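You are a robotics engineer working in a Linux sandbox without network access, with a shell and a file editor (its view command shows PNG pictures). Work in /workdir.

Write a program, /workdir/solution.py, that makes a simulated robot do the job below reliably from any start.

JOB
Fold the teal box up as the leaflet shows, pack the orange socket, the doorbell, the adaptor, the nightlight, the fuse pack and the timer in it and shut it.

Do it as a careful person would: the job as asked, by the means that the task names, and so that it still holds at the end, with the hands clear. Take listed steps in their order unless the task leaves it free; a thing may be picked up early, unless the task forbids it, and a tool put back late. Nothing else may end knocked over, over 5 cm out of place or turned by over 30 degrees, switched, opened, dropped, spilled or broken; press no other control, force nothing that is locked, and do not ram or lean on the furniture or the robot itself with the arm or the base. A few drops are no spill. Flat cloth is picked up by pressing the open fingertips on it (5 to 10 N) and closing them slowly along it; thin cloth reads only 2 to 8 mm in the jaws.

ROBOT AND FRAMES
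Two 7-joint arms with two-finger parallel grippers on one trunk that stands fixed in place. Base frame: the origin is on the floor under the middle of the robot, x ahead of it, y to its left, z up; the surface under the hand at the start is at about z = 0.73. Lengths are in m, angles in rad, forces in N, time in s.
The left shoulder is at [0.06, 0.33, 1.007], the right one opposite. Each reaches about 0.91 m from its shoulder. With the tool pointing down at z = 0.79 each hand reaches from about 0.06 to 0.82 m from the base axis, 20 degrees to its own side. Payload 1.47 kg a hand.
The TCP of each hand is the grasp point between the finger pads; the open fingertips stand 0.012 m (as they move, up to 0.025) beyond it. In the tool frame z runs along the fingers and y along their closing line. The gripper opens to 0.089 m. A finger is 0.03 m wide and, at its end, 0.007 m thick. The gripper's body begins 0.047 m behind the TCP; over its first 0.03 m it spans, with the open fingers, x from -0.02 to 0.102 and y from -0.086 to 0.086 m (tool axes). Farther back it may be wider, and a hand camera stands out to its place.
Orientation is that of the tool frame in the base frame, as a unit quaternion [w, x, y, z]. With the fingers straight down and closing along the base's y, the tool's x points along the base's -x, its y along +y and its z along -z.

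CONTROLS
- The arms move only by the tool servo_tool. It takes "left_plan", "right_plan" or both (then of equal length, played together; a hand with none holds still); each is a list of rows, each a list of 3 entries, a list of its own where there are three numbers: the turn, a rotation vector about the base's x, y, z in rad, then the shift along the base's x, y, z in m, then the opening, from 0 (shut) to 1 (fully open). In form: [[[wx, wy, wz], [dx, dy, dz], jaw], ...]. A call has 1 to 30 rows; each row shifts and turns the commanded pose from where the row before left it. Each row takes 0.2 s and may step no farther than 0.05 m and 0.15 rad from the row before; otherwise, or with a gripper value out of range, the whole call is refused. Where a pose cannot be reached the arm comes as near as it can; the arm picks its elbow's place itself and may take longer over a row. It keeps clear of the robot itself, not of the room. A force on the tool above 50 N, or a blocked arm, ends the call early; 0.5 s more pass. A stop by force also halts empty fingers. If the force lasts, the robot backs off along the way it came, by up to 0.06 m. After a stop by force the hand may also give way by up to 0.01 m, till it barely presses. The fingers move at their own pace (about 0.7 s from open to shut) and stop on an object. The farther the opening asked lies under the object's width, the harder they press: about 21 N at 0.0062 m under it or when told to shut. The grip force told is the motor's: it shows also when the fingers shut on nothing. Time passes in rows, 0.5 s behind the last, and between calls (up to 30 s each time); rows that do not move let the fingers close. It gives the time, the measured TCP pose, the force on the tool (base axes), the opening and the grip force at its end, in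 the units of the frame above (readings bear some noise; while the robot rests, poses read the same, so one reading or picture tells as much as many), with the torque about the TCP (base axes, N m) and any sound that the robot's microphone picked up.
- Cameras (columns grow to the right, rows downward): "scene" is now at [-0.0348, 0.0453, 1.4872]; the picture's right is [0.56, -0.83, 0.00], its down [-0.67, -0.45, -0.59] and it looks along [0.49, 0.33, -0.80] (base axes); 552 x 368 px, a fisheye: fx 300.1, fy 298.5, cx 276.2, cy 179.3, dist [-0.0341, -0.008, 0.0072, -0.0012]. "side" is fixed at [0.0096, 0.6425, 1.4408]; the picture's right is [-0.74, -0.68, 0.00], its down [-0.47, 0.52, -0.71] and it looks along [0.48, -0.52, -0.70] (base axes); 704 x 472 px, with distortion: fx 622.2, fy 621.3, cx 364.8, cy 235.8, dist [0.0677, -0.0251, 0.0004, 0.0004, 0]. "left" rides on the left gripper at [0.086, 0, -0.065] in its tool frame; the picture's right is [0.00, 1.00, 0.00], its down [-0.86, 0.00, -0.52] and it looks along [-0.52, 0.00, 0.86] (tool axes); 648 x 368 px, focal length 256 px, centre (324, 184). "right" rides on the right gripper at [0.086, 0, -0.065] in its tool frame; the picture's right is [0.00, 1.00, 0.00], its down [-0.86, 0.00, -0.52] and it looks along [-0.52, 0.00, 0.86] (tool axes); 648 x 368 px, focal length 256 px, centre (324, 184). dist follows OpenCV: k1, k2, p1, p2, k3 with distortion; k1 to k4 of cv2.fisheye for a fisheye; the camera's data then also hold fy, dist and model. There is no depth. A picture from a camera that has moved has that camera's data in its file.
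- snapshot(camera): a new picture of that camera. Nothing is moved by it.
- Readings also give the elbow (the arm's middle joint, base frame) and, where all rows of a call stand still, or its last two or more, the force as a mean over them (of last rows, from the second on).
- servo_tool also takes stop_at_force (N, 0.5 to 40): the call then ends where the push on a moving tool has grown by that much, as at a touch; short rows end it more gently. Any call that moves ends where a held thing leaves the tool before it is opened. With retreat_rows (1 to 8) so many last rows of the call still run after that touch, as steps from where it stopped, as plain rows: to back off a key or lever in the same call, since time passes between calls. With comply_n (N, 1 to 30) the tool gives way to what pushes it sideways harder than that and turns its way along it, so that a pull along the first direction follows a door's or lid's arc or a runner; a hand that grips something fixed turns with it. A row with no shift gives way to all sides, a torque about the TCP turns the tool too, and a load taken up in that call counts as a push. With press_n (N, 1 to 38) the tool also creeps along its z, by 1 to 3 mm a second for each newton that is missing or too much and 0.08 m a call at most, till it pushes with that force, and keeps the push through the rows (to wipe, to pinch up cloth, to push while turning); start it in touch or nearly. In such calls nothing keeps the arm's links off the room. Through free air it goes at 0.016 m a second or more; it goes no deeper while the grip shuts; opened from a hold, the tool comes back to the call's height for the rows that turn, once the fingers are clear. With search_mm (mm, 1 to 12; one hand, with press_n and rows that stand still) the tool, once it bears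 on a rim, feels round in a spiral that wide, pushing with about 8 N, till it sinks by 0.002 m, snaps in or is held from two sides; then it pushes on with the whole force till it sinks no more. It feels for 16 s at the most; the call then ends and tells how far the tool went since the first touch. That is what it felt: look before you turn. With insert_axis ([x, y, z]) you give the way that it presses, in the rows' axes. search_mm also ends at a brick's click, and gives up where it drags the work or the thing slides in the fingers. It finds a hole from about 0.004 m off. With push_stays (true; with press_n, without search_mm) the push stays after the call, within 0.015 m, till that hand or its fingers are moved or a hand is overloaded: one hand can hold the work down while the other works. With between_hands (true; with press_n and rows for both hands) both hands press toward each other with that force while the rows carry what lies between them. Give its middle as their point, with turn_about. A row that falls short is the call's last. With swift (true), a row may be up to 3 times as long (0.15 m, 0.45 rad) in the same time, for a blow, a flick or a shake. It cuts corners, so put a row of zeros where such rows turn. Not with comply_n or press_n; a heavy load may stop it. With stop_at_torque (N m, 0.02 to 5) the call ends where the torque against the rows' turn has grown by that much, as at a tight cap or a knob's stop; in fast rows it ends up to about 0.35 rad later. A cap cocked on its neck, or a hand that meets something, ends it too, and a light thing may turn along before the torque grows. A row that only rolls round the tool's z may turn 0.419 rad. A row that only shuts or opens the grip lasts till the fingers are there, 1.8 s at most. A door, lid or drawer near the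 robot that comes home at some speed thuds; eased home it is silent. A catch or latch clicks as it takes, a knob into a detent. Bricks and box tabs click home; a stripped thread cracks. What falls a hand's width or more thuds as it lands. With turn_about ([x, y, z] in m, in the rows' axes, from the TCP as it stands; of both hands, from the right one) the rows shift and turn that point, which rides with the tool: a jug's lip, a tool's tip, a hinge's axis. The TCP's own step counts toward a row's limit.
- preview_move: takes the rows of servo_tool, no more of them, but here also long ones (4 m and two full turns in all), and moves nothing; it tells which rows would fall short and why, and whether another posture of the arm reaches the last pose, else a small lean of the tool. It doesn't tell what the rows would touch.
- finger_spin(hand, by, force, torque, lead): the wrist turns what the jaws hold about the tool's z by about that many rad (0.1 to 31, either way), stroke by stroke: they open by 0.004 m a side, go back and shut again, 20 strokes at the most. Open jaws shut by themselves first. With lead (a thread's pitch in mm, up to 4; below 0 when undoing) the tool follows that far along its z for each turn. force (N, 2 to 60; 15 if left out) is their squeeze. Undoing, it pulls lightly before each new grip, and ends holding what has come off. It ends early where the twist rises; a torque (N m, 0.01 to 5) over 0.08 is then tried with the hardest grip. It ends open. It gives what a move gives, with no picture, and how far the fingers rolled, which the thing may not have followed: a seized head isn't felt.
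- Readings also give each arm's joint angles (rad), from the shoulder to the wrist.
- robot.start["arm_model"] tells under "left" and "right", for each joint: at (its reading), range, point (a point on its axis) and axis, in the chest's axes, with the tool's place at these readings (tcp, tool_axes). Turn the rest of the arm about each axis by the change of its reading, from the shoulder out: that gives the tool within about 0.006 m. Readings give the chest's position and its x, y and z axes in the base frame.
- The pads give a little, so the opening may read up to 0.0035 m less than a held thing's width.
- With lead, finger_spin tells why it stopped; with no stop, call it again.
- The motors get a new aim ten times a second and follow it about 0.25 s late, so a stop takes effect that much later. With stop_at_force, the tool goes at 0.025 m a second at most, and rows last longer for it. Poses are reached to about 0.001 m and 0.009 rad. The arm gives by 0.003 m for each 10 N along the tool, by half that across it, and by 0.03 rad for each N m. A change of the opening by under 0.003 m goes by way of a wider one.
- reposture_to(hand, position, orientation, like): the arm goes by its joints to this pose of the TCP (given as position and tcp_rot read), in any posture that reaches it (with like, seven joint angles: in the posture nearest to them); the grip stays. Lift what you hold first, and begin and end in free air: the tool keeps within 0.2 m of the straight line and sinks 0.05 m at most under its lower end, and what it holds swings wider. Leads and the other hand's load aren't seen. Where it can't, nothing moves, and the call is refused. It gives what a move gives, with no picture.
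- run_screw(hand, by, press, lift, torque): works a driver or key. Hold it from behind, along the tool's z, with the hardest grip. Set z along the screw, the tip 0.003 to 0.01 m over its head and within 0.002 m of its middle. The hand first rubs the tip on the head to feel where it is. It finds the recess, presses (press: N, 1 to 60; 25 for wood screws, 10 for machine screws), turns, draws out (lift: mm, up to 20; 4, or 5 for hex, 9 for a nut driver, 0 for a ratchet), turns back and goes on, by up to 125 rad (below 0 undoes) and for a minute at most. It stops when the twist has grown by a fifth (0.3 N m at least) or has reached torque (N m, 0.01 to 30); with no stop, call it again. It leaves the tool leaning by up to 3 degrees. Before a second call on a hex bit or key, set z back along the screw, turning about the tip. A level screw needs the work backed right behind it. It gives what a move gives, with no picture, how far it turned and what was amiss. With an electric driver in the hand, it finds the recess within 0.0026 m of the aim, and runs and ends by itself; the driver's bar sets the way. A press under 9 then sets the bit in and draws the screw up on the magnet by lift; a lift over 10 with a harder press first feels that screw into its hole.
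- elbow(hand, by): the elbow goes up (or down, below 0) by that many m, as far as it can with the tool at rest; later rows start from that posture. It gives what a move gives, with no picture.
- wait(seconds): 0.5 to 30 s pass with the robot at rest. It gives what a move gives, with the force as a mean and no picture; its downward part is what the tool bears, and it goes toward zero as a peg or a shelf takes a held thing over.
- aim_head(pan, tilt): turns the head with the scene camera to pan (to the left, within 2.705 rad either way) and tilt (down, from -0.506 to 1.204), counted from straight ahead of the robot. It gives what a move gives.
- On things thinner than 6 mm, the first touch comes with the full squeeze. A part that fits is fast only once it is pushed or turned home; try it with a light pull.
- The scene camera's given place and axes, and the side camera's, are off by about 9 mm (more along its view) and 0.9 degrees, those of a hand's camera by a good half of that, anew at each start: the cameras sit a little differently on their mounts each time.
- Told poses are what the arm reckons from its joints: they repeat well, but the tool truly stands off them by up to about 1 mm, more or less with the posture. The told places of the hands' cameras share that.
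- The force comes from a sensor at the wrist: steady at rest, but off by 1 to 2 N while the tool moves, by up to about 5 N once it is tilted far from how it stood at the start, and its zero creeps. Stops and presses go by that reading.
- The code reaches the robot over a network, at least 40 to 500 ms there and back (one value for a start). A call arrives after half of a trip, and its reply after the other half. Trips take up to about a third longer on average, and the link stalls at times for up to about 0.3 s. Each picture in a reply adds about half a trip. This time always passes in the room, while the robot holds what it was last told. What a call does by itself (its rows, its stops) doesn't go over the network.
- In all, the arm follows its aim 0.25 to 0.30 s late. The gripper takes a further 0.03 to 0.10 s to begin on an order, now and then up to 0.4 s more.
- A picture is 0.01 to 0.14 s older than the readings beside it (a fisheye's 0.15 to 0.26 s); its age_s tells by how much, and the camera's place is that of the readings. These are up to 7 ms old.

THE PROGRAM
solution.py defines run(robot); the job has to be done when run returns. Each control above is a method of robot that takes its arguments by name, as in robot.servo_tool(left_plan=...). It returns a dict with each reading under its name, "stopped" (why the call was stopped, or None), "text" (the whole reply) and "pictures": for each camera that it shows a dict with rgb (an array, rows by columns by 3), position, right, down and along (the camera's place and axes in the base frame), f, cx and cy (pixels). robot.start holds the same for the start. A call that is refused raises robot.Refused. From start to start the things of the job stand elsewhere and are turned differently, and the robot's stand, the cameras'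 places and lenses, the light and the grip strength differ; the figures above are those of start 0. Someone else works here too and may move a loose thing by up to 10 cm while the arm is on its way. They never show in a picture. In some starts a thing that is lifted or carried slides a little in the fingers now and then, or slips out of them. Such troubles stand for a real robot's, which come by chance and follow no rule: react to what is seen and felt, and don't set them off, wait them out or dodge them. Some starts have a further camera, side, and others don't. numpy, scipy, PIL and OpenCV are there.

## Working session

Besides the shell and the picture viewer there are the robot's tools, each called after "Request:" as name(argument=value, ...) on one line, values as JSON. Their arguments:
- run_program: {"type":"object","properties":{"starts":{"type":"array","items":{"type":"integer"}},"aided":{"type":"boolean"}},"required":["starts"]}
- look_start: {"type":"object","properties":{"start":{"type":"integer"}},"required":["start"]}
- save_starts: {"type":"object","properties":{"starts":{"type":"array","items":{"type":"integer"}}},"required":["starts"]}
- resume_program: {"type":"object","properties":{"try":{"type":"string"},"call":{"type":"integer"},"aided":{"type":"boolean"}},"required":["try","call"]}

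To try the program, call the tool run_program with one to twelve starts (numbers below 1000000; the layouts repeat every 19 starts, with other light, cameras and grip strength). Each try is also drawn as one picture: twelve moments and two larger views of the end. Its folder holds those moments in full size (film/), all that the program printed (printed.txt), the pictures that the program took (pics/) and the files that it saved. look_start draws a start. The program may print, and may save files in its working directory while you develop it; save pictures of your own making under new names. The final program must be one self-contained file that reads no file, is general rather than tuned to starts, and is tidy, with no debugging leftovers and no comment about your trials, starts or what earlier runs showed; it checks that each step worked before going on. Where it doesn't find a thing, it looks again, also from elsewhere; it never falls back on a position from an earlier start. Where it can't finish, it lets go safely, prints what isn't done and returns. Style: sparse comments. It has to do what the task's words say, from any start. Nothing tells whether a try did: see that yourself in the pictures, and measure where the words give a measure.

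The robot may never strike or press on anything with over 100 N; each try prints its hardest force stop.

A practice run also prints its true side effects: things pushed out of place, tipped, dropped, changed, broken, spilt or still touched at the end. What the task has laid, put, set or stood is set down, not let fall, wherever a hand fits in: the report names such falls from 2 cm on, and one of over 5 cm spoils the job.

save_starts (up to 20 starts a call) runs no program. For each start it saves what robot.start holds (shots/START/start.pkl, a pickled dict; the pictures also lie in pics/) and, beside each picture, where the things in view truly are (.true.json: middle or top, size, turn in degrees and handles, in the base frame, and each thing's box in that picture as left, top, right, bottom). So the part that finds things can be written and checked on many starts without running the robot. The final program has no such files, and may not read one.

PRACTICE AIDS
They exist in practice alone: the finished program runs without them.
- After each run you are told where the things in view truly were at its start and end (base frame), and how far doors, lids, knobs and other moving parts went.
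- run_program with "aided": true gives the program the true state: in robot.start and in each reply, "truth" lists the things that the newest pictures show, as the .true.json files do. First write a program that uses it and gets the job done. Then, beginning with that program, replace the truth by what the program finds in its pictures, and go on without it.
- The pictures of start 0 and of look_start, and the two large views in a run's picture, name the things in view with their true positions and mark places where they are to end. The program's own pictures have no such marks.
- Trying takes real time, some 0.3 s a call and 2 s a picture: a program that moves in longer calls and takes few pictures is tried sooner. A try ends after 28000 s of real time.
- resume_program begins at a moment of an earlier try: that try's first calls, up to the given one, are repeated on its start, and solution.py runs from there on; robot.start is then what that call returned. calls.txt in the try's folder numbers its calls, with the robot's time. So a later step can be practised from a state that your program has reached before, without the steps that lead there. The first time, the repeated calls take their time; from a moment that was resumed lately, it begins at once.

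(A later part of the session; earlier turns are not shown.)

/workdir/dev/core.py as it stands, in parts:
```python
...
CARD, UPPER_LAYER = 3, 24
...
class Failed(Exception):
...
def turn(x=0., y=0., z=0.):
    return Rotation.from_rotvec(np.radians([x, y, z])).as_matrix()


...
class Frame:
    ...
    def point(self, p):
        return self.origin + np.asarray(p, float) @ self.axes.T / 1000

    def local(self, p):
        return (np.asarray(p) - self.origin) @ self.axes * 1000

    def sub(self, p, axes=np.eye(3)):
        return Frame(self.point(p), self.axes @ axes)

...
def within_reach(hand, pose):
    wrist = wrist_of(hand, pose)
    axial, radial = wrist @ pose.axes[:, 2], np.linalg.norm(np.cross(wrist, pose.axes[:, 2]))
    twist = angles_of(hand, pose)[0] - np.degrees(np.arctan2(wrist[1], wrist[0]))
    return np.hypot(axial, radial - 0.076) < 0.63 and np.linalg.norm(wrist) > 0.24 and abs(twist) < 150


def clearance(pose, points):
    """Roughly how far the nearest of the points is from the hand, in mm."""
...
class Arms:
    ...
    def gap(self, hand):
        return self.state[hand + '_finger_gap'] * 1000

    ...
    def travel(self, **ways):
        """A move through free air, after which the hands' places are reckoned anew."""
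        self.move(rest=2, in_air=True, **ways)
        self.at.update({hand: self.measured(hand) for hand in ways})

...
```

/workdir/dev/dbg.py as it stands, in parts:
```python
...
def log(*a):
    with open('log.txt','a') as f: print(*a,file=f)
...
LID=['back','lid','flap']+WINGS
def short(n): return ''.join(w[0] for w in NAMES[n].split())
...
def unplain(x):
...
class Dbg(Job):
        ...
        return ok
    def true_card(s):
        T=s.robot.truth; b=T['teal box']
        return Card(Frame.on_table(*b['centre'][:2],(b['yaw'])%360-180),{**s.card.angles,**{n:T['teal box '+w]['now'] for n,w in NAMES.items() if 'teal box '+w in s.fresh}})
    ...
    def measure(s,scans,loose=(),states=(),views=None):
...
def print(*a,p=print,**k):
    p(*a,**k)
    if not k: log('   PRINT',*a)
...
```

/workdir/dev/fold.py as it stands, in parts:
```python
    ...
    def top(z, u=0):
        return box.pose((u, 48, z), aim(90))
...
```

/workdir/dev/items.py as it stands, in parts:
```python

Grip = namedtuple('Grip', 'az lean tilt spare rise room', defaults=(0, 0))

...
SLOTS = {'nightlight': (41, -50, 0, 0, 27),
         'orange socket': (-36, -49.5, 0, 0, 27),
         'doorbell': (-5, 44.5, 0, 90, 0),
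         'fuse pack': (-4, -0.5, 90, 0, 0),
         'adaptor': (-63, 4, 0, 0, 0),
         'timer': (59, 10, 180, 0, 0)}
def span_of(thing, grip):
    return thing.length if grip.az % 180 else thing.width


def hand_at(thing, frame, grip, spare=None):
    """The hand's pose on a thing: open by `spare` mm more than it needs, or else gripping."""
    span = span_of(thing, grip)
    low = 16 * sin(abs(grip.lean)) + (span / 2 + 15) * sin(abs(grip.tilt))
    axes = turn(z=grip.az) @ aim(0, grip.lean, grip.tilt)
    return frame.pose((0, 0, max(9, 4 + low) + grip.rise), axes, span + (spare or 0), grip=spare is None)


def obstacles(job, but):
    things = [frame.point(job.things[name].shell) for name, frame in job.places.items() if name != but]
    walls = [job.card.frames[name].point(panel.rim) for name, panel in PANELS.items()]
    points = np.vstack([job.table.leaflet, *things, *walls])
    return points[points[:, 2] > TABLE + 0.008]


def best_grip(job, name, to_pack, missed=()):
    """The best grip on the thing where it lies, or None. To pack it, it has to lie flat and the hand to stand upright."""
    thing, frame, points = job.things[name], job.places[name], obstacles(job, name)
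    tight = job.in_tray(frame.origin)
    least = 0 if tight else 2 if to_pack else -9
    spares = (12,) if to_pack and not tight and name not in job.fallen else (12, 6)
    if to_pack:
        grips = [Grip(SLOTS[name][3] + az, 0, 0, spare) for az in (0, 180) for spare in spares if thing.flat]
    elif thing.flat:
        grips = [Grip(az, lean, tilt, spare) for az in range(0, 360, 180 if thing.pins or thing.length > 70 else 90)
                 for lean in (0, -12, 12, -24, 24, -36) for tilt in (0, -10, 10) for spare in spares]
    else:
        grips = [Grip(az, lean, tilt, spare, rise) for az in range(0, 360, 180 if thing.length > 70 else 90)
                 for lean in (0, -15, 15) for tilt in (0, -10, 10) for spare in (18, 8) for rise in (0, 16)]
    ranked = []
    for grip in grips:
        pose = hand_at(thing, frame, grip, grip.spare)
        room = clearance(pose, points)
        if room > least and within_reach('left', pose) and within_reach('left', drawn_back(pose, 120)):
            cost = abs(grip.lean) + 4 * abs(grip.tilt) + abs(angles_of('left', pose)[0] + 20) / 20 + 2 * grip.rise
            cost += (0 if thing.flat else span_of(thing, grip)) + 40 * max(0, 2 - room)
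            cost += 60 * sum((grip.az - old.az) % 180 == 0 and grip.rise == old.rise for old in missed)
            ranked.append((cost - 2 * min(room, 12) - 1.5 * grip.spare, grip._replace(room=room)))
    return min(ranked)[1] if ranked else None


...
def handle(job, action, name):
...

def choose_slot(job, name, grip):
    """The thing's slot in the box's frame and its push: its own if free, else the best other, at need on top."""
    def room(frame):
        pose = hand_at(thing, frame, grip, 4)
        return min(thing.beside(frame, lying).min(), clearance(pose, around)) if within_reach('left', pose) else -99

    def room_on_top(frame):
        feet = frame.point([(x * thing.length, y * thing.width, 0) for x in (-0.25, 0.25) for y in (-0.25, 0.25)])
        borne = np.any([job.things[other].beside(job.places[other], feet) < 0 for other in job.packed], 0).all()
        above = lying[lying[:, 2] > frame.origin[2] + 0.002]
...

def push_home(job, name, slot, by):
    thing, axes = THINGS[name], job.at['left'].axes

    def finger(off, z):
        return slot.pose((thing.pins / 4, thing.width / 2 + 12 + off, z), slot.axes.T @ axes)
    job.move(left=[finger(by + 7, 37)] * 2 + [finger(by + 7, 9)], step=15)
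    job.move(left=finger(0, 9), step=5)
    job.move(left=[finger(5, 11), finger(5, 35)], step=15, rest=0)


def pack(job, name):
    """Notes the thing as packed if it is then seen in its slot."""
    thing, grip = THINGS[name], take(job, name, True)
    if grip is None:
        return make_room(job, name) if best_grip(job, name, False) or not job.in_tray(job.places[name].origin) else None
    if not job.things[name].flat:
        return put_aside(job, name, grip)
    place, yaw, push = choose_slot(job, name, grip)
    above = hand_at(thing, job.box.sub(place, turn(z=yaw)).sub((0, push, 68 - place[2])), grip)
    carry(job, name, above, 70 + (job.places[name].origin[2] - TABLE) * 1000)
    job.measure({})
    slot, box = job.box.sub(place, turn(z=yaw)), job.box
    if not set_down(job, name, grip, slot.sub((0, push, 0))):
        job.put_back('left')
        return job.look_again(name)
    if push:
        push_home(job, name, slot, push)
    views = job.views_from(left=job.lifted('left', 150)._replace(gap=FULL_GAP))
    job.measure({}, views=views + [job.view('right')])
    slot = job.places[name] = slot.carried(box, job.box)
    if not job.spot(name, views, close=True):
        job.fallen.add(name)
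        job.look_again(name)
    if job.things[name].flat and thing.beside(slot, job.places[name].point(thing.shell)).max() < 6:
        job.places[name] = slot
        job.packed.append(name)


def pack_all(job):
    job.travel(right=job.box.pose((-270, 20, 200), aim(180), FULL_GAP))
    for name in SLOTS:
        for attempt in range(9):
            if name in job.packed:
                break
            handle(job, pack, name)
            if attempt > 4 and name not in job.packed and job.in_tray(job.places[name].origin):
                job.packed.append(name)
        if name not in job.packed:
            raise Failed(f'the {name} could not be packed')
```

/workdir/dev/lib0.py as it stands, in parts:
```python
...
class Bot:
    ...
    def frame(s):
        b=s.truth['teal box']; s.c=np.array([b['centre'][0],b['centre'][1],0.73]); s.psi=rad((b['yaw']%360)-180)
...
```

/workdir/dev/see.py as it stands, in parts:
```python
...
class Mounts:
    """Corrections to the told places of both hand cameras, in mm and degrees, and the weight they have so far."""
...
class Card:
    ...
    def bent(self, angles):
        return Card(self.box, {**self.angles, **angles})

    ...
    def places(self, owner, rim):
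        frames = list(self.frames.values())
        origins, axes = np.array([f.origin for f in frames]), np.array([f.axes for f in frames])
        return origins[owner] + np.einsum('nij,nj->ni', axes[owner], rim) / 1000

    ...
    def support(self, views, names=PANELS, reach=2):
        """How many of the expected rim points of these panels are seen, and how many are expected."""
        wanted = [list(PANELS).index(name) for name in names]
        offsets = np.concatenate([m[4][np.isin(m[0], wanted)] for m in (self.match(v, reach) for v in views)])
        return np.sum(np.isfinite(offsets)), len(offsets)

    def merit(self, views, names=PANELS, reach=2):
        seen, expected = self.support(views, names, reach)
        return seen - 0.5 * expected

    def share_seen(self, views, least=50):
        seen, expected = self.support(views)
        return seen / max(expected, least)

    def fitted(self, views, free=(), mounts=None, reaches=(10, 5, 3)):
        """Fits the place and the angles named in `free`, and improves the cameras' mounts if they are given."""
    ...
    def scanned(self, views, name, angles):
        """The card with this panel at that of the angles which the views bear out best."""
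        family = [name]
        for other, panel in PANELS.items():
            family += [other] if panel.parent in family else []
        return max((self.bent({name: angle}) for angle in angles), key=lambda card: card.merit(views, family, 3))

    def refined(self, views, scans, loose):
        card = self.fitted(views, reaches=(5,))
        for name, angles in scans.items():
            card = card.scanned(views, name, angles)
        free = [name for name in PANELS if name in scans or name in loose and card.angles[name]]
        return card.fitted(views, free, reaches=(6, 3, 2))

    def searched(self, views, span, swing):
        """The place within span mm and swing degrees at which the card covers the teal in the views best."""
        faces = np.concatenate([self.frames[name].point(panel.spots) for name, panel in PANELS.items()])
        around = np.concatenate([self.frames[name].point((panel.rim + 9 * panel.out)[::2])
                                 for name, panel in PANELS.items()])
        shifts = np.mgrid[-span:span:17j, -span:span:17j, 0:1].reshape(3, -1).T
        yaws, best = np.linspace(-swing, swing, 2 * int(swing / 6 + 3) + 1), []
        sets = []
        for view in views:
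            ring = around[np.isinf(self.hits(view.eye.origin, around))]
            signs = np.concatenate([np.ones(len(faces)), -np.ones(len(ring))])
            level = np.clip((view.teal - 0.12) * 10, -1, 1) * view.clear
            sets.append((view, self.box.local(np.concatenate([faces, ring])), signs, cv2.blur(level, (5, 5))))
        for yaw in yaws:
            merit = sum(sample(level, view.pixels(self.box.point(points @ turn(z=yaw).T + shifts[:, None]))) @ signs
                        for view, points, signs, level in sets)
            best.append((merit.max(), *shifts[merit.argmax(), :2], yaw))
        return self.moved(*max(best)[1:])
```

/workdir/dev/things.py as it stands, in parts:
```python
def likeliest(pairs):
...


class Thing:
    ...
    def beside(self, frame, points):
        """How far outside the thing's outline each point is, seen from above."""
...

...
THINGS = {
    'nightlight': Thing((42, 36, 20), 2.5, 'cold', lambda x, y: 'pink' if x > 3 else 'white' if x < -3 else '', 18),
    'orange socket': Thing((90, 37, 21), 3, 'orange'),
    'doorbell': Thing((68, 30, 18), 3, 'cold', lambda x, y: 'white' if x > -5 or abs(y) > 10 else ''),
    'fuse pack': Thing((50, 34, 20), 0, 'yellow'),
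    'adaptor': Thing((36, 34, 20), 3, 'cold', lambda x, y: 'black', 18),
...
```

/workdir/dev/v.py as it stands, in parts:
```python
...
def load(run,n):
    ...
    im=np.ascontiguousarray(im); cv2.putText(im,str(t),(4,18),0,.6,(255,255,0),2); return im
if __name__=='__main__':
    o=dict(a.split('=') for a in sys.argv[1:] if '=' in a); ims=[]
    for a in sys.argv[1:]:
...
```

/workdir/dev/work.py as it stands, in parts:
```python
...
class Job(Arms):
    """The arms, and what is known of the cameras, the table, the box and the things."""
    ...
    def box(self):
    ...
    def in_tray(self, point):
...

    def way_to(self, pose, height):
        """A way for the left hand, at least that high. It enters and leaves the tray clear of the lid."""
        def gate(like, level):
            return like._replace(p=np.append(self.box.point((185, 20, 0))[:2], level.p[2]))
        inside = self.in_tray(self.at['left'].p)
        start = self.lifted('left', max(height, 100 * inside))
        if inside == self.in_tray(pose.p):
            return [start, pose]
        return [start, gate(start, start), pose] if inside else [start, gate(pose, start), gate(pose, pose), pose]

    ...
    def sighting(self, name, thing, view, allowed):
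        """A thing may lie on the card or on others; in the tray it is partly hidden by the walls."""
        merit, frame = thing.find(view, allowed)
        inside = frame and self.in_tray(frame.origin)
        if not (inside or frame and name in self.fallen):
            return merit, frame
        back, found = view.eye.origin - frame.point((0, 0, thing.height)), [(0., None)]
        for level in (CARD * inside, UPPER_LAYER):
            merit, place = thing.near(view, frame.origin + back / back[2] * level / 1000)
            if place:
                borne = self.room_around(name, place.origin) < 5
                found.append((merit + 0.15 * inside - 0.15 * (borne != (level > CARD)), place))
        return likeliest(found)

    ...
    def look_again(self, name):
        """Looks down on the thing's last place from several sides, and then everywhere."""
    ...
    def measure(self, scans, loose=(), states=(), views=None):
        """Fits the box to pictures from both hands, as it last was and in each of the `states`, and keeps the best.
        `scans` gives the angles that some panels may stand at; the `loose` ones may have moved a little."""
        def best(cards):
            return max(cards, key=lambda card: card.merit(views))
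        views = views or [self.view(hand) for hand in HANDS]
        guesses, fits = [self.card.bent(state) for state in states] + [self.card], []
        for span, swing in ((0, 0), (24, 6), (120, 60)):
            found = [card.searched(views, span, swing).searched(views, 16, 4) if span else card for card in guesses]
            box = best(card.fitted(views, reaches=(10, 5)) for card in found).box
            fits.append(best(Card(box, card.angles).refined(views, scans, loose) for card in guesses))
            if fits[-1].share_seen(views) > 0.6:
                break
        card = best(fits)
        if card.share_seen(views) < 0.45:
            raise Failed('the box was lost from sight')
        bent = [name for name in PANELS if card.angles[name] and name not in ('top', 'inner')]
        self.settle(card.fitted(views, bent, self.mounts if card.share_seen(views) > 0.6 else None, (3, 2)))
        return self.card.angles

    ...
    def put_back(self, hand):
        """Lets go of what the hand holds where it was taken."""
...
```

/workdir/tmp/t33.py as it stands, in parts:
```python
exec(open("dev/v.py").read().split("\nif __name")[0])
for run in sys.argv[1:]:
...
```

View /workdir/tmp/a.png

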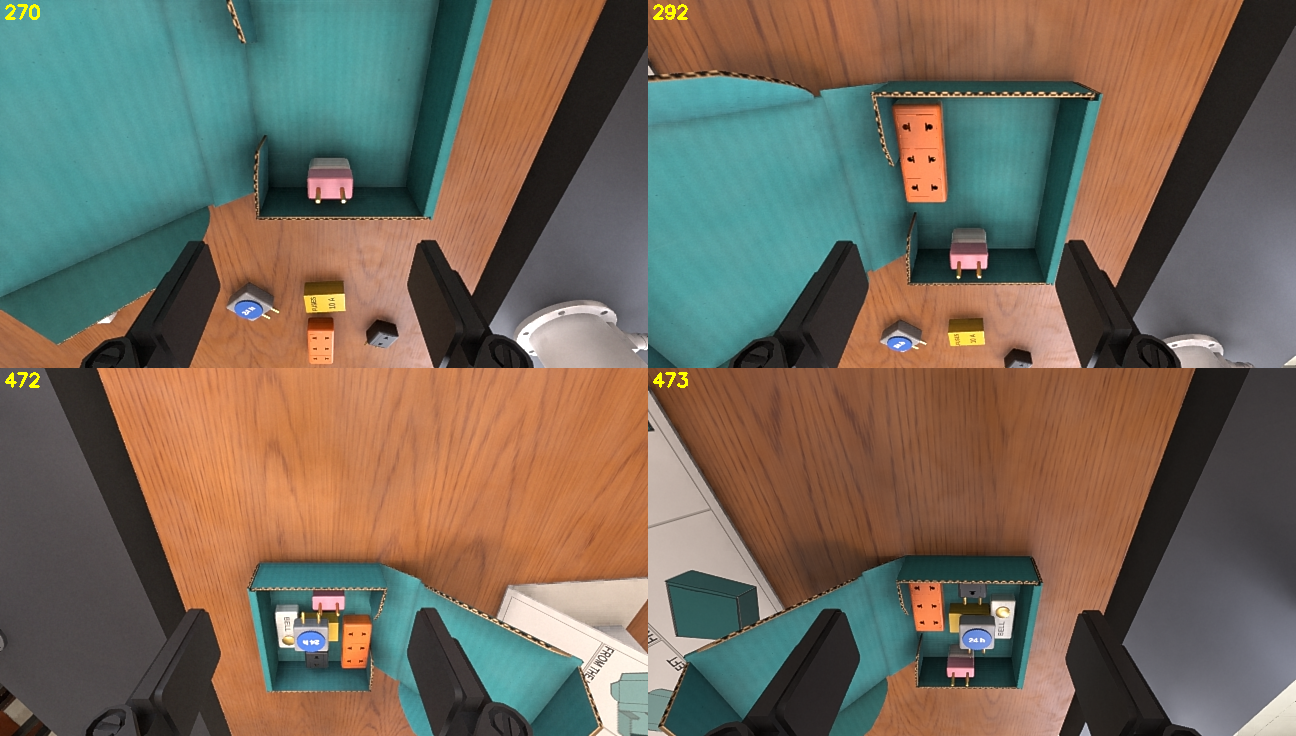

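```bash
cd /workdir && W=190 dev/lg 062_start103 '^== 1[3-6]|^   spot|FORCED|NOT DONE|PRINT' | awk '/^== 14/{f=1} f' | awk '/MOVED|fallen|FORCED|==|PRINT|tray|False/{print}' | cut -c1-150 | head -50; sed 's/ J\[[^]]*\]//g' runs/062_start103/log.txt | awk '/FORCED DROP 369/{f=1} f' | grep -v '^   ' | cut -c1-110 | sed -n 1,34p
```

```text
== 14 pack the things call 264 t 629
   spot nightlight True [432.2  39. ] 90 tray[ 40.1 -52.2   3. ] err [-1.  -1.2] 0
   spot orange socket True [431.1 -41.9] -91 tray[-40.4 -51.5   3. ] err [-0.8 -1.1] -0
   spot doorbell True [339.6  -7.4] 90 tray[-5.7 41.2  3. ] err [0.4 0.6] 0
   FORCED DROP 369
   spot fuse pack True fallen v372 0s up MOVED 28 [445.1 256.6] 116 err [-1.7 -0.4] 0 z10/10
   spot fuse pack True fallen v374 0s up [444.9 256.9] 116 err [-1.3 -0.3] 0 z10/10
   spot fuse pack True fallen v376 0s up [444.9 256.4] 116 err [-1.8 -0.1] -0 z10/10
   spot fuse pack True fallen v393 0s up [444.9 256.7] 116 err [-1.5 -0.2] -0 z10/10
   spot fuse pack True fallen v395 0s up [445.  257.1] 116 err [-1.2 -0.5] -0 z10/10
   spot fuse pack True fallen v397 0s up [445.  256.9] 116 err [-1.4 -0.4] -0 z10/10
   spot fuse pack True fallen v414 0s up [445.7 257.2] 116 err [-1.4 -1.2] 1 z10/10
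   spot fuse pack True fallen v416 0s up [445.6 257.2] 115 err [-1.4 -1.1] 0 z10/10
   spot fuse pack True fallen v418 0s up [445.6 256.7] 116 err [-1.8 -0.9] 1 z10/10
   spot fuse pack True fallen v434 0s up [445.4 256.8] 116 err [-1.7 -0.8] 1 z10/10
   spot fuse pack True fallen v436 0s up [445.4 257. ] 115 err [-1.5 -0.9] 0 z10/10
   spot fuse pack True fallen v438 0s up [445.6 256.9] 115 err [-1.7 -1. ] 0 z10/10
   spot fuse pack True fallen v454 0s up [445.1 257.8] 115 err [-1.6 -0.5] 0 z10/10
   spot fuse pack True fallen v456 0s up [445.2 257.9] 115 err [-1.5 -0.6] 0 z10/10
   spot fuse pack True fallen v458 0s up [445.  257.6] 115 err [-1.8 -0.3] 0 z10/10
   FORCED DROP 464
   spot fuse pack True fallen v467 0s up MOVED 23 [379.1  17.8] 5 tray[19.3  0.5  3. ] err [ 1.8 -1.1] -4 z13/21
   spot adaptor True [377.1 -65.4] 89 tray[-63.4   2.5   3. ] err [-0.4 -1.3] 0
   spot timer True [371.3  19.8] 90 tray[21.4  8.5 24. ] err [-0.2 -1.3] -0
== 15 lower the lid call 537 t 1050
== 16 tuck the flap in call 548 t 1096
[369 791] carry:1089 |l [242.3 -42.5  70. ] e[0. 0. 0.] F[-0.3 -0.6 -0.2] g0.0 || stopped in row 7 the held th
[370 792] look_again:897 |l [241.3 -42.3 100.2] e[-1.   0.2  0.2] F[-0.5 -0.5  0.2] g0.0
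[371 794] spot_from:881 |l [241.9 -42.8 150.2] e[-0.4 -0.3  0.2] F[-0.7 -0.4 -0.3] g88.8
[373 796] spot_from:881 |l [258.8 -64.9 152. ] e[ 0.2  0.3 -0.2] F[-0.3 -0.4  0.1] g46.0
[375 798] spot_from:881 |l [258.2 -64.7  74.2] e[-0.7  0.3  0. ] F[-0.4 -0.3  0.2] g46.0
[377 800] grasp:1042 |l [259.  -64.8  56.9] e[ 0.6  0.2 -0.3] F[-0.1 -0.3  0.4] g46.0
[378 802] grasp:1043 |l [258.7 -65.5  32.3] e[ 0.3 -0.5  0.1] F[-0.4 -0.5  0.1] g46.0
[379 803] grasp:1045 |l [258.8 -65.2  32.8] e[ 0.4 -0.2 -0.6] F[-0.6 -0.5  0.1] g34.0
[382 810] carry:1089 |l [ -3.9  -1.4 101.3] e[ 0.1 -0.9 -0.1] F[-0.2 -0.4  0.1] g34.0 || left hand out of reac
[385 812] set_down:1096 |l [-4.1  0.1 64. ] e[-0.1  0.6 -0.4] F[-0.4 -0.2  0.1] g34.0
[386 814] set_down:1097 |l [-4.3 -0.1 51.8] e[0. 0. 0.] F[-0.4 -0.   0.8] g34.0 || touch
[388 820] put_back:948 |l [258.5 -64.3  98.5] e[-0.3  0.5  0.1] F[-0.4 -0.4 -0.2] g34.0
[389 823] put_back:949 |l [259.2 -64.4  33.3] e[ 0.4  0.4 -0.1] F[-0.2 -0.4  0.1] g34.0
[390 824] put_back:950 |l [259.2 -64.4  33.4] e[ 0.4  0.4 -0. ] F[-0.3 -0.5  0.1] g40.0
[391 826] look_again:897 |l [259.2 -64.4  99.8] e[ 0.4  0.4 -0.2] F[-0.6 -0.4 -0.3] g40.0
[392 828] spot_from:881 |l [258.7 -64.7 150. ] e[-0.   0.1  0. ] F[-0.3 -0.2  0.4] g88.8
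[394 829] spot_from:881 |l [259.1 -65.3 152. ] e[ 0.1 -0.5 -0.2] F[-0.4 -0.2  0.4] g46.0
[396 831] spot_from:881 |l [259.5 -64.5  73.9] e[ 0.1  0.4 -0.3] F[-0.6 -0.3  0.2] g46.0
[398 833] grasp:1042 |l [259.2 -64.8  58.3] e[0.  0.1 1.1] F[-0.4 -0.5  0.1] g46.0
[399 835] grasp:1043 |l [259.  -64.6  32.8] e[-0.2  0.3  0.6] F[-0.2 -0.5  0.5] g46.0
[400 836] grasp:1045 |l [259.4 -65.4  33.8] e[ 0.2 -0.5  0.4] F[-0.6 -0.1  0.4] g34.0
[403 843] carry:1089 |l [ -3.6   0.1 101.9] e[0.4 0.6 0.5] F[-0.2 -0.2  0.1] g34.0 || left hand out of reach, 
[406 845] set_down:1096 |l [-3.6 -0.9 64.1] e[ 0.4 -0.4 -0.3] F[-0.1 -0.5 -0.2] g34.0
[407 847] set_down:1097 |l [-4.3 -0.8 52.9] e[0. 0. 0.] F[-0.4 -0.2  0.8] g34.0 || touch
[409 852] put_back:948 |l [258.8 -64.   98.5] e[-0.1  0.9  0.1] F[-0.3 -0.1  0.2] g34.0
[410 856] put_back:949 |l [259.1 -65.   33.5] e[ 0.2 -0.1  0.1] F[ 0.  -0.1  0. ] g34.0
[411 857] put_back:950 |l [259.1 -65.   33.6] e[ 0.2 -0.1  0.2] F[-0.3 -0.   0.3] g40.0
[412 859] look_again:897 |l [258.8 -65.2 100.3] e[-0.1 -0.3  0.3] F[-0.3 -0.4  0.3] g40.0
[413 860] spot_from:881 |l [258.5 -65.6 150. ] e[-0.4 -0.7  0. ] F[-0.2 -0.3 -0.1] g88.8
[415 862] spot_from:881 |l [259.4 -65.  152. ] e[ 0.2  0.6 -0.2] F[-0.3 -0.2  0.5] g46.4
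[417 864] spot_from:881 |l [259.4 -66.2  74.3] e[ 0.2 -0.7  0.1] F[-0.2 -0.2  0.3] g46.0
[419 866] grasp:1042 |l [258.3 -65.1  57.3] e[-0.4  0.4  0.1] F[-0.3 -0.3  0.1] g46.4
[420 868] grasp:1043 |l [258.5 -65.3  32.1] e[-0.2  0.2 -0.1] F[-0.6 -0.3  0.2] g46.0
[421 869] grasp:1045 |l [258.6 -65.   33.2] e[-0.1  0.5 -0.2] F[-0.4 -0.5 -0.2] g34.0
```

```bash
cd /workdir && cat > tmp/t40.py <<'E'
exec(open('dev/v.py').read().split("\nif __name")[0])
import time
def job_from(run,step):
    d=unplain(pickle.load(open(glob.glob(f'runs/{run}*/state{step}.pkl')[0],'rb'))); j=Job.__new__(Job); vars(j).update(d); return j
if __name__=='__main__':
    j=job_from('062_start103',14)
    for name,(u,v,yaw,az,push) in SLOTS.items():
        thing=THINGS[name]; own=j.box.sub((u,v,CARD),turn(z=yaw))
        if j.packed:
            around=obstacles(j,name); lying=np.vstack([j.places[o].point(p) for o in j.packed for p in (j.things[o].top,j.things[o].shell)])
            for a in (0,180):
                g=Grip(az+a,0,0,12); f=own.sub((0,push,0)); pose=hand_at(thing,f,g,4)
                print(name,a,round(thing.beside(own,lying).min(),1),round(clearance(pose,around),1),within_reach('left',pose))
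        j.places[name]=own; j.packed.append(name)
E
python3 tmp/t40.py; grep -h 'tray\[' runs/06[2]_start*/log.txt runs/058_start*/log.txt | grep -v fallen | sed 's/.*spot //; s/True.*tray//' | python3 -c "
import sys,re,collections,numpy as np
D=collections.defaultdict(list)
for l in sys.stdin:
    n=l.split('[')[0].strip(); x=[float(a) for a in re.findall(r'-?\d+\.?\d*',l[len(n):])]
    if len(x)==6 and x[2]==3: D[n].append(x)
for n,a in D.items():
    a=np.array(a); print(n,len(a),'place',np.median(a[:,:2],0),'sd',a[:,:2].std(0).round(1),'err mean',a[:,3:].mean(0).round(1),'sd',a[:,3:].std(0).round(1),'max',abs(a[:,3:]).max(0))
"
```

```text
orange socket 0 11.0 1.8 True
orange socket 180 11.0 1.8 True
doorbell 0 60.5 7.7 True
doorbell 180 60.5 7.7 True
fuse pack 0 5.0 14.0 True
fuse pack 180 5.0 14.0 True
adaptor 0 6.0 3.7 True
adaptor 180 6.0 3.7 True
timer 0 6.0 6.2 True
timer 180 6.0 6.2 True
nightlight 14 place [ 40.65 -51.5 ] sd [1.5 0.9] err mean [0.7 0.4 0.1] sd [1.1 0.9 0.3] max [2.8 2.4 1. ]
orange socket 17 place [-34.8 -51.1] sd [2.4 0.8] err mean [ 1.1 -0.2 -0.4] sd [1.6 0.9 0.5] max [4.1 1.8 1. ]
doorbell 18 place [-4.15 44.1 ] sd [2.8 1.6] err mean [ 0.2  0.2 -0.1] sd [1.2 1.2 0.5] max [2.3 3.5 1. ]
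adaptor 16 place [-63.4    4.15] sd [1.1 1.6] err mean [-0.1  0.2 -0.4] sd [0.8 1.5 0.9] max [1.9 3.8 2. ]
fuse pack 17 place [-3.8 -0.6] sd [0.8 1.6] err mean [-0.1 -0.   0.1] sd [0.8 0.8 0.5] max [1.6 1.4 1. ]
timer 15 place [58.8  9.6] sd [1.  0.7] err mean [ 0.5  0.2 -0.1] sd [1.2 0.9 0.4] max [2.6 1.7 1. ]
```

```bash
cd /workdir && cp -r dev tmp/bak062 && python3 - <<'E'
exec(open('dev/ed.py').read())
print(open('dev/ed.py').read())
sub('items',"Grip = namedtuple('Grip', 'az lean tilt spare rise room', defaults=(0, 0))","Grip = namedtuple('Grip', 'az lean tilt spare rise shift room', defaults=(0, 0, 0))")
sub('items',"""    return frame.pose((0, 0, max(9, 4 + low) + grip.rise), axes, span + (spare or 0), grip=spare is None)""",
"""    return frame.pose((0, 0, max(9, 4 + low) + grip.rise), axes, span + (spare or 0), (grip.shift, 0, 0), spare is None)""")
sub('items',"""    ranked = []
    for grip in grips:
        pose = hand_at(thing, frame, grip, grip.spare)
""","""    if tight and not to_pack:
        grips = [grip._replace(shift=shift) for grip in grips for shift in (0, -10, 10)]
    ranked = []
    for grip in grips:
        pose = hand_at(thing, frame, grip, grip.spare)
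""")
sub('items',"""            cost += (0 if thing.flat else span_of(thing, grip)) + 40 * max(0, 2 - room)
""","""            cost += (0 if thing.flat else span_of(thing, grip)) + 40 * max(0, 2 - room) + 3 * abs(grip.shift)
""")
sub('items',"""    least = 0 if tight else 2 if to_pack else -9
""","""    least = -4 * (not thing.flat) if tight else 2 if to_pack else -9
""")
s=open('dev/items.py').read()
a=s.index('def choose_slot'); b=s.index('def push_home')
s=s[:a]+'''def choose_slot(job, name, grip, blocked):
    """The thing's slot in the box's frame and its push: near its own if there is room, else elsewhere, at need on top."""
    def room(frame):
        pose = hand_at(thing, frame, grip, 4)
        return min(thing.beside(frame, lying).min(), clearance(pose, around)) if within_reach('left', pose) else -99

    def room_on_top(frame):
        feet = frame.point([(x * thing.length, y * thing.width, 0) for x in (-0.25, 0.25) for y in (-0.25, 0.25)])
        borne = np.any([job.things[other].beside(job.places[other], feet) < 0 for other in job.packed], 0).all()
        above = lying[lying[:, 2] > frame.origin[2] + 0.002]
        pose = hand_at(thing, frame, grip, 4)
        return min(thing.beside(frame, above).min(initial=9), clearance(pose, around)) if borne else -99

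    def options(z, turns=(0, 90, 180, 270), span=200, step=3):
        judge, front, cost = (room, 60, 0) if z == CARD else (room_on_top, 35, 4)
        for turned in turns:
            low, high = np.sort(thing.shell @ turn(z=turned).T, 0)[[0, -1]]
            for x, y in product(np.arange(max(-81 - low[0], u - span), min(81.5 - high[0], u + span), step),
                                np.arange(max(-63 - low[1], v - span), min(front - high[1], v + span), step)):
                tried = any(np.linalg.norm(np.subtract(place, (x, y, z))) < 5 * len(blocked) - 5 for place in blocked)
                space = 0 if tried else judge(job.box.sub((x, y, z), turn(z=turned)))
                if space > 1:
                    yield min(space, 5) - cost - np.hypot(x - u, y - v) / 20, ((x, y, z), turned, 0)
    thing, (u, v, yaw, _, push) = THINGS[name], SLOTS[name]
    if not job.packed:
        return (u, v, CARD), yaw, push
    around = obstacles(job, name)
    around = around[np.linalg.norm(around - job.box.origin, axis=1) < 0.25]
    lying = np.vstack([job.places[other].point(points) for other in job.packed
                       for points in (job.things[other].top, job.things[other].shell)])
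    own = job.box.sub((u, v, CARD), turn(z=yaw))
    if push and len(blocked) < 2 and min(room(own.sub((0, push, 0))), thing.beside(own, lying).min()) > -1.5:
        return (u, v, CARD), yaw, push
    ranked = list(options(CARD, [yaw], 6, 1)) or [*options(CARD), *options(UPPER_LAYER)]
    if not ranked:
        raise Failed(f'there is no room in the box for the {name}')
    return likeliest(ranked)[1]


'''+s[b:]
open('dev/items.py','w').write(s)
sub('items','''def pack(job, name):
    """Notes the thing as packed if it is then seen in its slot."""''','''def pack(job, name, blocked):
    """Notes the thing as packed if it is then seen in its slot, and the slot as blocked if it doesn't go down."""''')
sub('items',"choose_slot(job, name, grip)\n    above","choose_slot(job, name, grip, blocked)\n    above")
sub('items',"""        job.put_back('left')
        return job.look_again(name)
    if push:""","""        blocked.append(place)
        job.put_back('left')
        return job.look_again(name)
    if push:""")
sub('items',"""        job.places[name] = slot
        job.packed.append(name)
""","""        job.packed.append(name)
""")
sub('items',"""        for attempt in range(9):
            if name in job.packed:
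                break
            handle(job, pack, name)
            if attempt > 4 and name not in job.packed and job.in_tray(job.places[name].origin):
                job.packed.append(name)
""","""        blocked = []
        for attempt in range(9):
            if name in job.packed:
                break
            handle(job, partial(pack, blocked=blocked), name)
            may_stay = attempt > (4 if job.things[name].flat else 7) and job.in_tray(job.places[name].origin)
            if may_stay and name not in job.packed:
                job.packed.append(name)
""")
sub('work',"""            if place:
                borne =""","""            if place and not (inside and self.through_wall(place.point(thing.rim))):
                borne =""")
sub('work','''    def way_to(self''','''    def through_wall(self, points):
        u, v, _ = self.box.local(points).T
        return max(abs(u).max() - 90, v.max() - 66) > 2.5

    def way_to(self''')
sub('work',"""        card = best(fits)
        if card.share_seen(views) < 0.45:""","""        card = best(fits)
        if card.angles['back'] and card.share_seen(views) < 0.72:
            card = best([card, card.lid_searched(views).refined(views, scans, loose)])
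        if card.share_seen(views) < 0.45:""")
sub('see','''    def searched(self, views, span, swing):''','''    def lid_searched(self, views):
        """The card with the back wall and the lid at whatever angles the views bear out best."""
        options = (self.bent({'back': back, 'lid': lid}) for back in range(0, 91, 9) for lid in range(-8, 97, 4))
        return max(options, key=lambda card: card.merit(views, reach=4)).fitted(views, ['back', 'lid'], reaches=(8, 4))

    def searched(self, views, span, swing):''')
sub('dbg','''    def true_card(s):''','''    def travel(s,**ways):
        way=ways.get('left')
        if s.step==14 and 'left' in s.held and isinstance(way,list) and s.in_tray(way[-1].p) and not s.in_tray(s.at['left'].p) and s.drops<4 and s.rng.random()<TRAYDROPS:
            total=np.linalg.norm(np.diff([s.at['left'].p]+[p.p for p in way],axis=0),axis=1).sum(); u=s.box.local(way[-1].p)[0]
            s.robot.width=s.gap('left'); s.robot.drop=total-s.rng.uniform(.025,(135-u)/1000); s.drops+=1
        super().travel(**ways)
    def true_card(s):''')
s=open('dev/mk').read().replace('src=f"BOXDROPS','src=f"TRAYDROPS={o.get(\'traydrops\',0)}\\nBOXDROPS'); open('dev/mk','w').write(s)
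E
time W=640 python3 tmp/t11.py 062_start104:269,280,304,434,447
cat >> tmp/t40.py <<'E'
    j=job_from('062_start103',14)
    for name,(u,v,yaw,az,push) in SLOTS.items():
        t=time.time(); r=choose_slot(j,name,Grip(az,0,0,12),[]); print(name,r,round(time.time()-t,2))
        if name=='fuse pack':
            b=[]
            for k in range(5):
                b.append(r[0]); r2=choose_slot(j,name,Grip(az,0,0,12),b); print('   blocked',r2); b[-1]=b[-1]; r,r0=r2,r if k==0 else r0
            r=r0
        j.places[name]=j.box.sub(np.add(r[0],(0,-3.5*(name=='doorbell'),0)),turn(z=r[1])); j.packed.append(name)
E
python3 tmp/t40.py | tail -11
```

```text
def sub(f,a,b,n=1):
    f='/workdir/dev/'+f+'.py'; s=open(f).read(); assert a in s,(f,a); open(f,'w').write(s.replace(a,b) if n==0 else s.replace(a,b,n))
def between(f,a,b,new):
    f='/workdir/dev/'+f+'.py'; s=open(f).read(); i=s.index(a); j=s.index(b,i+1) if b else len(s); open(f,'w').write(s[:i]+new+s[j:])

{'fw': 89, 'wt': 87, 'iw': 92, 'bw': 44, 'l': 36, 'lf': 59, 'ls': 90, 'llw': 54, 'lfe': 89, 'lbe': 97, 'rs': 90, 'rlw': 54, 'rfe': 89, 'rbe': 97} (np.int64(202), 339)
{'fw': 91, 'wt': 87, 'iw': 92, 'bw': 44, 'l': 36, 'lf': 59, 'ls': 90, 'llw': 54, 'lfe': 89, 'lbe': 95, 'rs': 89, 'rlw': 54, 'rfe': 89, 'rbe': 95} (np.int64(399), 534)
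{'fw': 90, 'wt': 87, 'iw': 92, 'bw': -1, 'l': 26, 'lf': 63, 'ls': 91, 'llw': 54, 'lfe': 89, 'lbe': 94, 'rs': 87, 'rlw': 56, 'rfe': 89, 'rbe': 95} (np.int64(321), 408)
{'fw': 91, 'wt': 87, 'iw': 92, 'bw': 96, 'l': 84, 'lf': 88, 'ls': 90, 'llw': 88, 'lfe': 89, 'lbe': 90, 'rs': 89, 'rlw': 88, 'rfe': 89, 'rbe': 88} (np.int64(401), 505)
{'fw': 91, 'wt': 87, 'iw': 92, 'bw': 101, 'l': 79, 'lf': 88, 'ls': 90, 'llw': 88, 'lfe': 89, 'lbe': 91, 'rs': 90, 'rlw': 88, 'rfe': 89, 'rbe': 88} (np.int64(458), 564)
nightlight ((41, -50, 3), 0, 27) 0.0
orange socket ((-36, -49.5, 3), 0, 27) 0.0
doorbell ((np.int64(-5), np.float64(44.5), 3), 0, 0) 0.01
fuse pack ((np.int64(-4), np.float64(-2.5), 3), 90, 0) 0.02
   blocked ((np.int64(-4), np.float64(-2.5), 3), 90, 0)
   blocked ((np.int64(-9), np.float64(-2.5), 3), 90, 0)
   blocked ((np.float64(8.0), np.float64(-2.0), 3), 90, 0)
   blocked ((np.float64(55.0), np.float64(5.0), 3), 0, 0)
   blocked ((np.float64(-31.0), np.float64(-2.0), 3), 90, 0)
adaptor ((np.float64(-63.0), np.int64(6), 3), 0, 0) 0.01
timer ((np.float64(59.0), np.int64(9), 3), 180, 0) 0.01
real	0m15.559s
user	0m16.757s
sys	0m0.100s
```

```bash
cd /workdir && cat > tmp/t41.py <<'E'
exec(open("tmp/ov.py").read().split("\nif __name")[0])
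run='062_start104'
for n in (269,280):
    m=pickle.load(open(glob.glob(f'runs/{run}*/m{int(n):04d}.pkl')[0],'rb')); views=[load(run,k) for k in m['views']]
    j=Job.__new__(Job); j.card=unplain(m['card']); j.places={}; j.packed=[]; j.mounts=Mounts(views[0].d['mount']); j.mounts.weight*=20
    j.measure(m['scans'],m['loose'],m.get('states',()),views); c=j.card
    show=lambda t,c: print(n,t,{short(k):round(float(c.angles[k])) for k in LID},c.support(views),c.merit(views),round(c.share_seen(views),2))
    show('kept',c); d=c.lid_searched(views); show('searched',d); show('refined',d.refined(views,m['scans'],m['loose']))
    e=c.bent({'back':0,'lid':27,'flap':62}); show('true?',e); show('true fit',e.fitted(views,['back','lid','flap'],reaches=(8,4,2)))
E
python3 tmp/t41.py
```

```text
269 kept {'bw': 44, 'l': 36, 'lf': 59, 'llw': 54, 'rlw': 54} (np.int64(202), 339) 32.5 0.6
269 searched {'bw': -6, 'l': 33, 'lf': 59, 'llw': 54, 'rlw': 54} (np.int64(543), 617) 234.5 0.88
269 refined {'bw': 67, 'l': 33, 'lf': 30, 'llw': 54, 'rlw': 54} (np.int64(152), 252) 26.0 0.6
269 true? {'bw': 0, 'l': 27, 'lf': 62, 'llw': 54, 'rlw': 54} (np.int64(443), 584) 151.0 0.76
269 true fit {'bw': -2, 'l': 27, 'lf': 65, 'llw': 54, 'rlw': 54} (np.int64(522), 619) 212.5 0.84
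280 kept {'bw': 44, 'l': 36, 'lf': 59, 'llw': 54, 'rlw': 54} (np.int64(399), 534) 132.0 0.75
280 searched {'bw': -3, 'l': 29, 'lf': 59, 'llw': 54, 'rlw': 54} (np.int64(570), 613) 263.5 0.93
280 refined {'bw': -3, 'l': 30, 'lf': 59, 'llw': 54, 'rlw': 54} (np.int64(569), 613) 262.5 0.93
280 true? {'bw': 0, 'l': 27, 'lf': 62, 'llw': 54, 'rlw': 54} (np.int64(513), 613) 206.5 0.84
280 true fit {'bw': 0, 'l': 25, 'lf': 64, 'llw': 54, 'rlw': 54} (np.int64(563), 611) 257.5 0.92
```

```bash
cd /workdir && python3 - <<'E'
exec(open('dev/ed.py').read())
sub('see',"""        return max((self.bent({name: angle}) for angle in angles), key=lambda card: card.merit(views, family, 3))""",
"""        return max([self.bent({name: angle}) for angle in angles] + [self], key=lambda card: card.merit(views, family, 3))""")
sub('see','''"""The card with this panel at that of the angles which the views bear out best."""''','''"""The card as it is, or with this panel at one of the angles, whichever the views bear out best."""''')
sub('work',"card.share_seen(views) < 0.72","card.share_seen(views) < 0.8")
E
W=640 python3 tmp/t11.py 062_start104:269,280 ; cat > tmp/t42.py <<'E'
exec(open("tmp/ov.py").read().split("\nif __name")[0])
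import re
for run in sys.argv[1:]:
  for f in sorted(glob.glob(f'runs/{run}/m*.pkl')):
    m=pickle.load(open(f,'rb'))
    if not m['scans']: continue
    views=[load(run,k) for k in m['views']]
    j=Job.__new__(Job); j.card=unplain(m['card']); j.places={}; j.packed=[]; j.mounts=Mounts(views[0].d['mount']); j.mounts.weight*=20
    j.measure(m['scans'],m['loose'],m.get('states',()),views); c=j.card
    old=[l for l in open(f'runs/{run}/log.txt') if l.startswith(f'   fit {int(f[-8:-4])} ')][0]
    o={k:float(a) for k,a in re.findall(r'(\w+)=(-?\d+)/',old)}
    d={short(k):round(float(c.angles[k])-o[short(k)]) for k in m['scans']}
    if max(map(abs,d.values()))>2 or c.share_seen(views)<.8: print(run,f[-8:-4],d,round(c.share_seen(views),2),old[old.index('err'):].strip())
E
(python3 tmp/t42.py 062_start94 062_start95 062_start97 062_start98 062_start99 > tmp/o1.txt &  python3 tmp/t42.py 062_start100 062_start101 062_start102 062_start103 062_start105 > tmp/o2.txt; wait); cat tmp/o1.txt tmp/o2.txt
```

```text
{'fw': 90, 'wt': 87, 'iw': 92, 'bw': -1, 'l': 26, 'lf': 65, 'ls': 90, 'llw': 54, 'lfe': 89, 'lbe': 97, 'rs': 90, 'rlw': 54, 'rfe': 89, 'rbe': 96} (np.int64(533), 619)
{'fw': 90, 'wt': 87, 'iw': 92, 'bw': -2, 'l': 27, 'lf': 62, 'ls': 90, 'llw': 56, 'lfe': 89, 'lbe': 95, 'rs': 89, 'rlw': 56, 'rfe': 89, 'rbe': 95} (np.int64(568), 611)
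062_start95 0212 {'fw': 3} 0.91 err [ 0.3 -1.8] 0.3 fw=90/89 lbe=99/96
062_start103 0187 {'fw': 3} 0.9 err [ 1.4 -2.1] -0.3 fw=89/89
```

```bash
cd /workdir && wc -l dev/*.py && cat dev/mk && cat dev/final && ls runs | tail -5
```

```text
    14 dev/cam.py
   267 dev/core.py
   173 dev/dbg.py
    14 dev/e1.py
    11 dev/e2.py
     4 dev/ed.py
   422 dev/fold.py
    21 dev/ghost.py
   353 dev/items.py
    92 dev/lib0.py
   188 dev/lid.py
   139 dev/lid_old.py
    41 dev/main.py
   196 dev/s1.py
   292 dev/see.py
    23 dev/show.py
    39 dev/table.py
   141 dev/things.py
    20 dev/v.py
   230 dev/work.py
  2680 total
#!/usr/bin/env python3
"""mk [from=RUN:STEP] [until=N] [trust=0|1] [peek=0|1] [tries=N]"""
import sys,glob,base64,zlib,pickle,os
os.chdir('/workdir')
o=dict(a.split('=') for a in sys.argv[1:]); state=[]
for rk in o['from'].split(',') if 'from' in o else ():
    r,k=rk.split(':'); d=glob.glob(f'runs/{r}*')[0] if not os.path.isdir('runs/'+r) else 'runs/'+r
    raw=open(f'{d}/state{k}.pkl','rb').read(); state.append(base64.b64encode(zlib.compress(raw)).decode()); print(d,'call',pickle.loads(raw)['calls'])
src=f"TRAYDROPS={o.get('traydrops',0)}\nBOXDROPS={o.get('boxdrops',0)}\nTEST_TUMBLE={o.get('tumble',0)}\nDROPS={o.get('drops',0)}\n"+''.join(open(f'dev/{n}.py').read() for n in 'core see things table work items fold main dbg'.split())
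src+=f"STATE={state!r}\nUNTIL={o.get('until',99)}\nTRUST={o.get('trust',0)}\nPEEK={o.get('peek',0)}\nTRIES={o.get('tries',2)}\n"
open('solution.py','w').write(src); compile(src,'solution.py','exec')
#!/bin/sh
cd /workdir && cat dev/core.py dev/see.py dev/things.py dev/table.py dev/work.py dev/items.py dev/fold.py dev/main.py > solution.py && python3 -m py_compile solution.py && wc solution.py
062_start95
062_start96
062_start97
062_start98
062_start99
```

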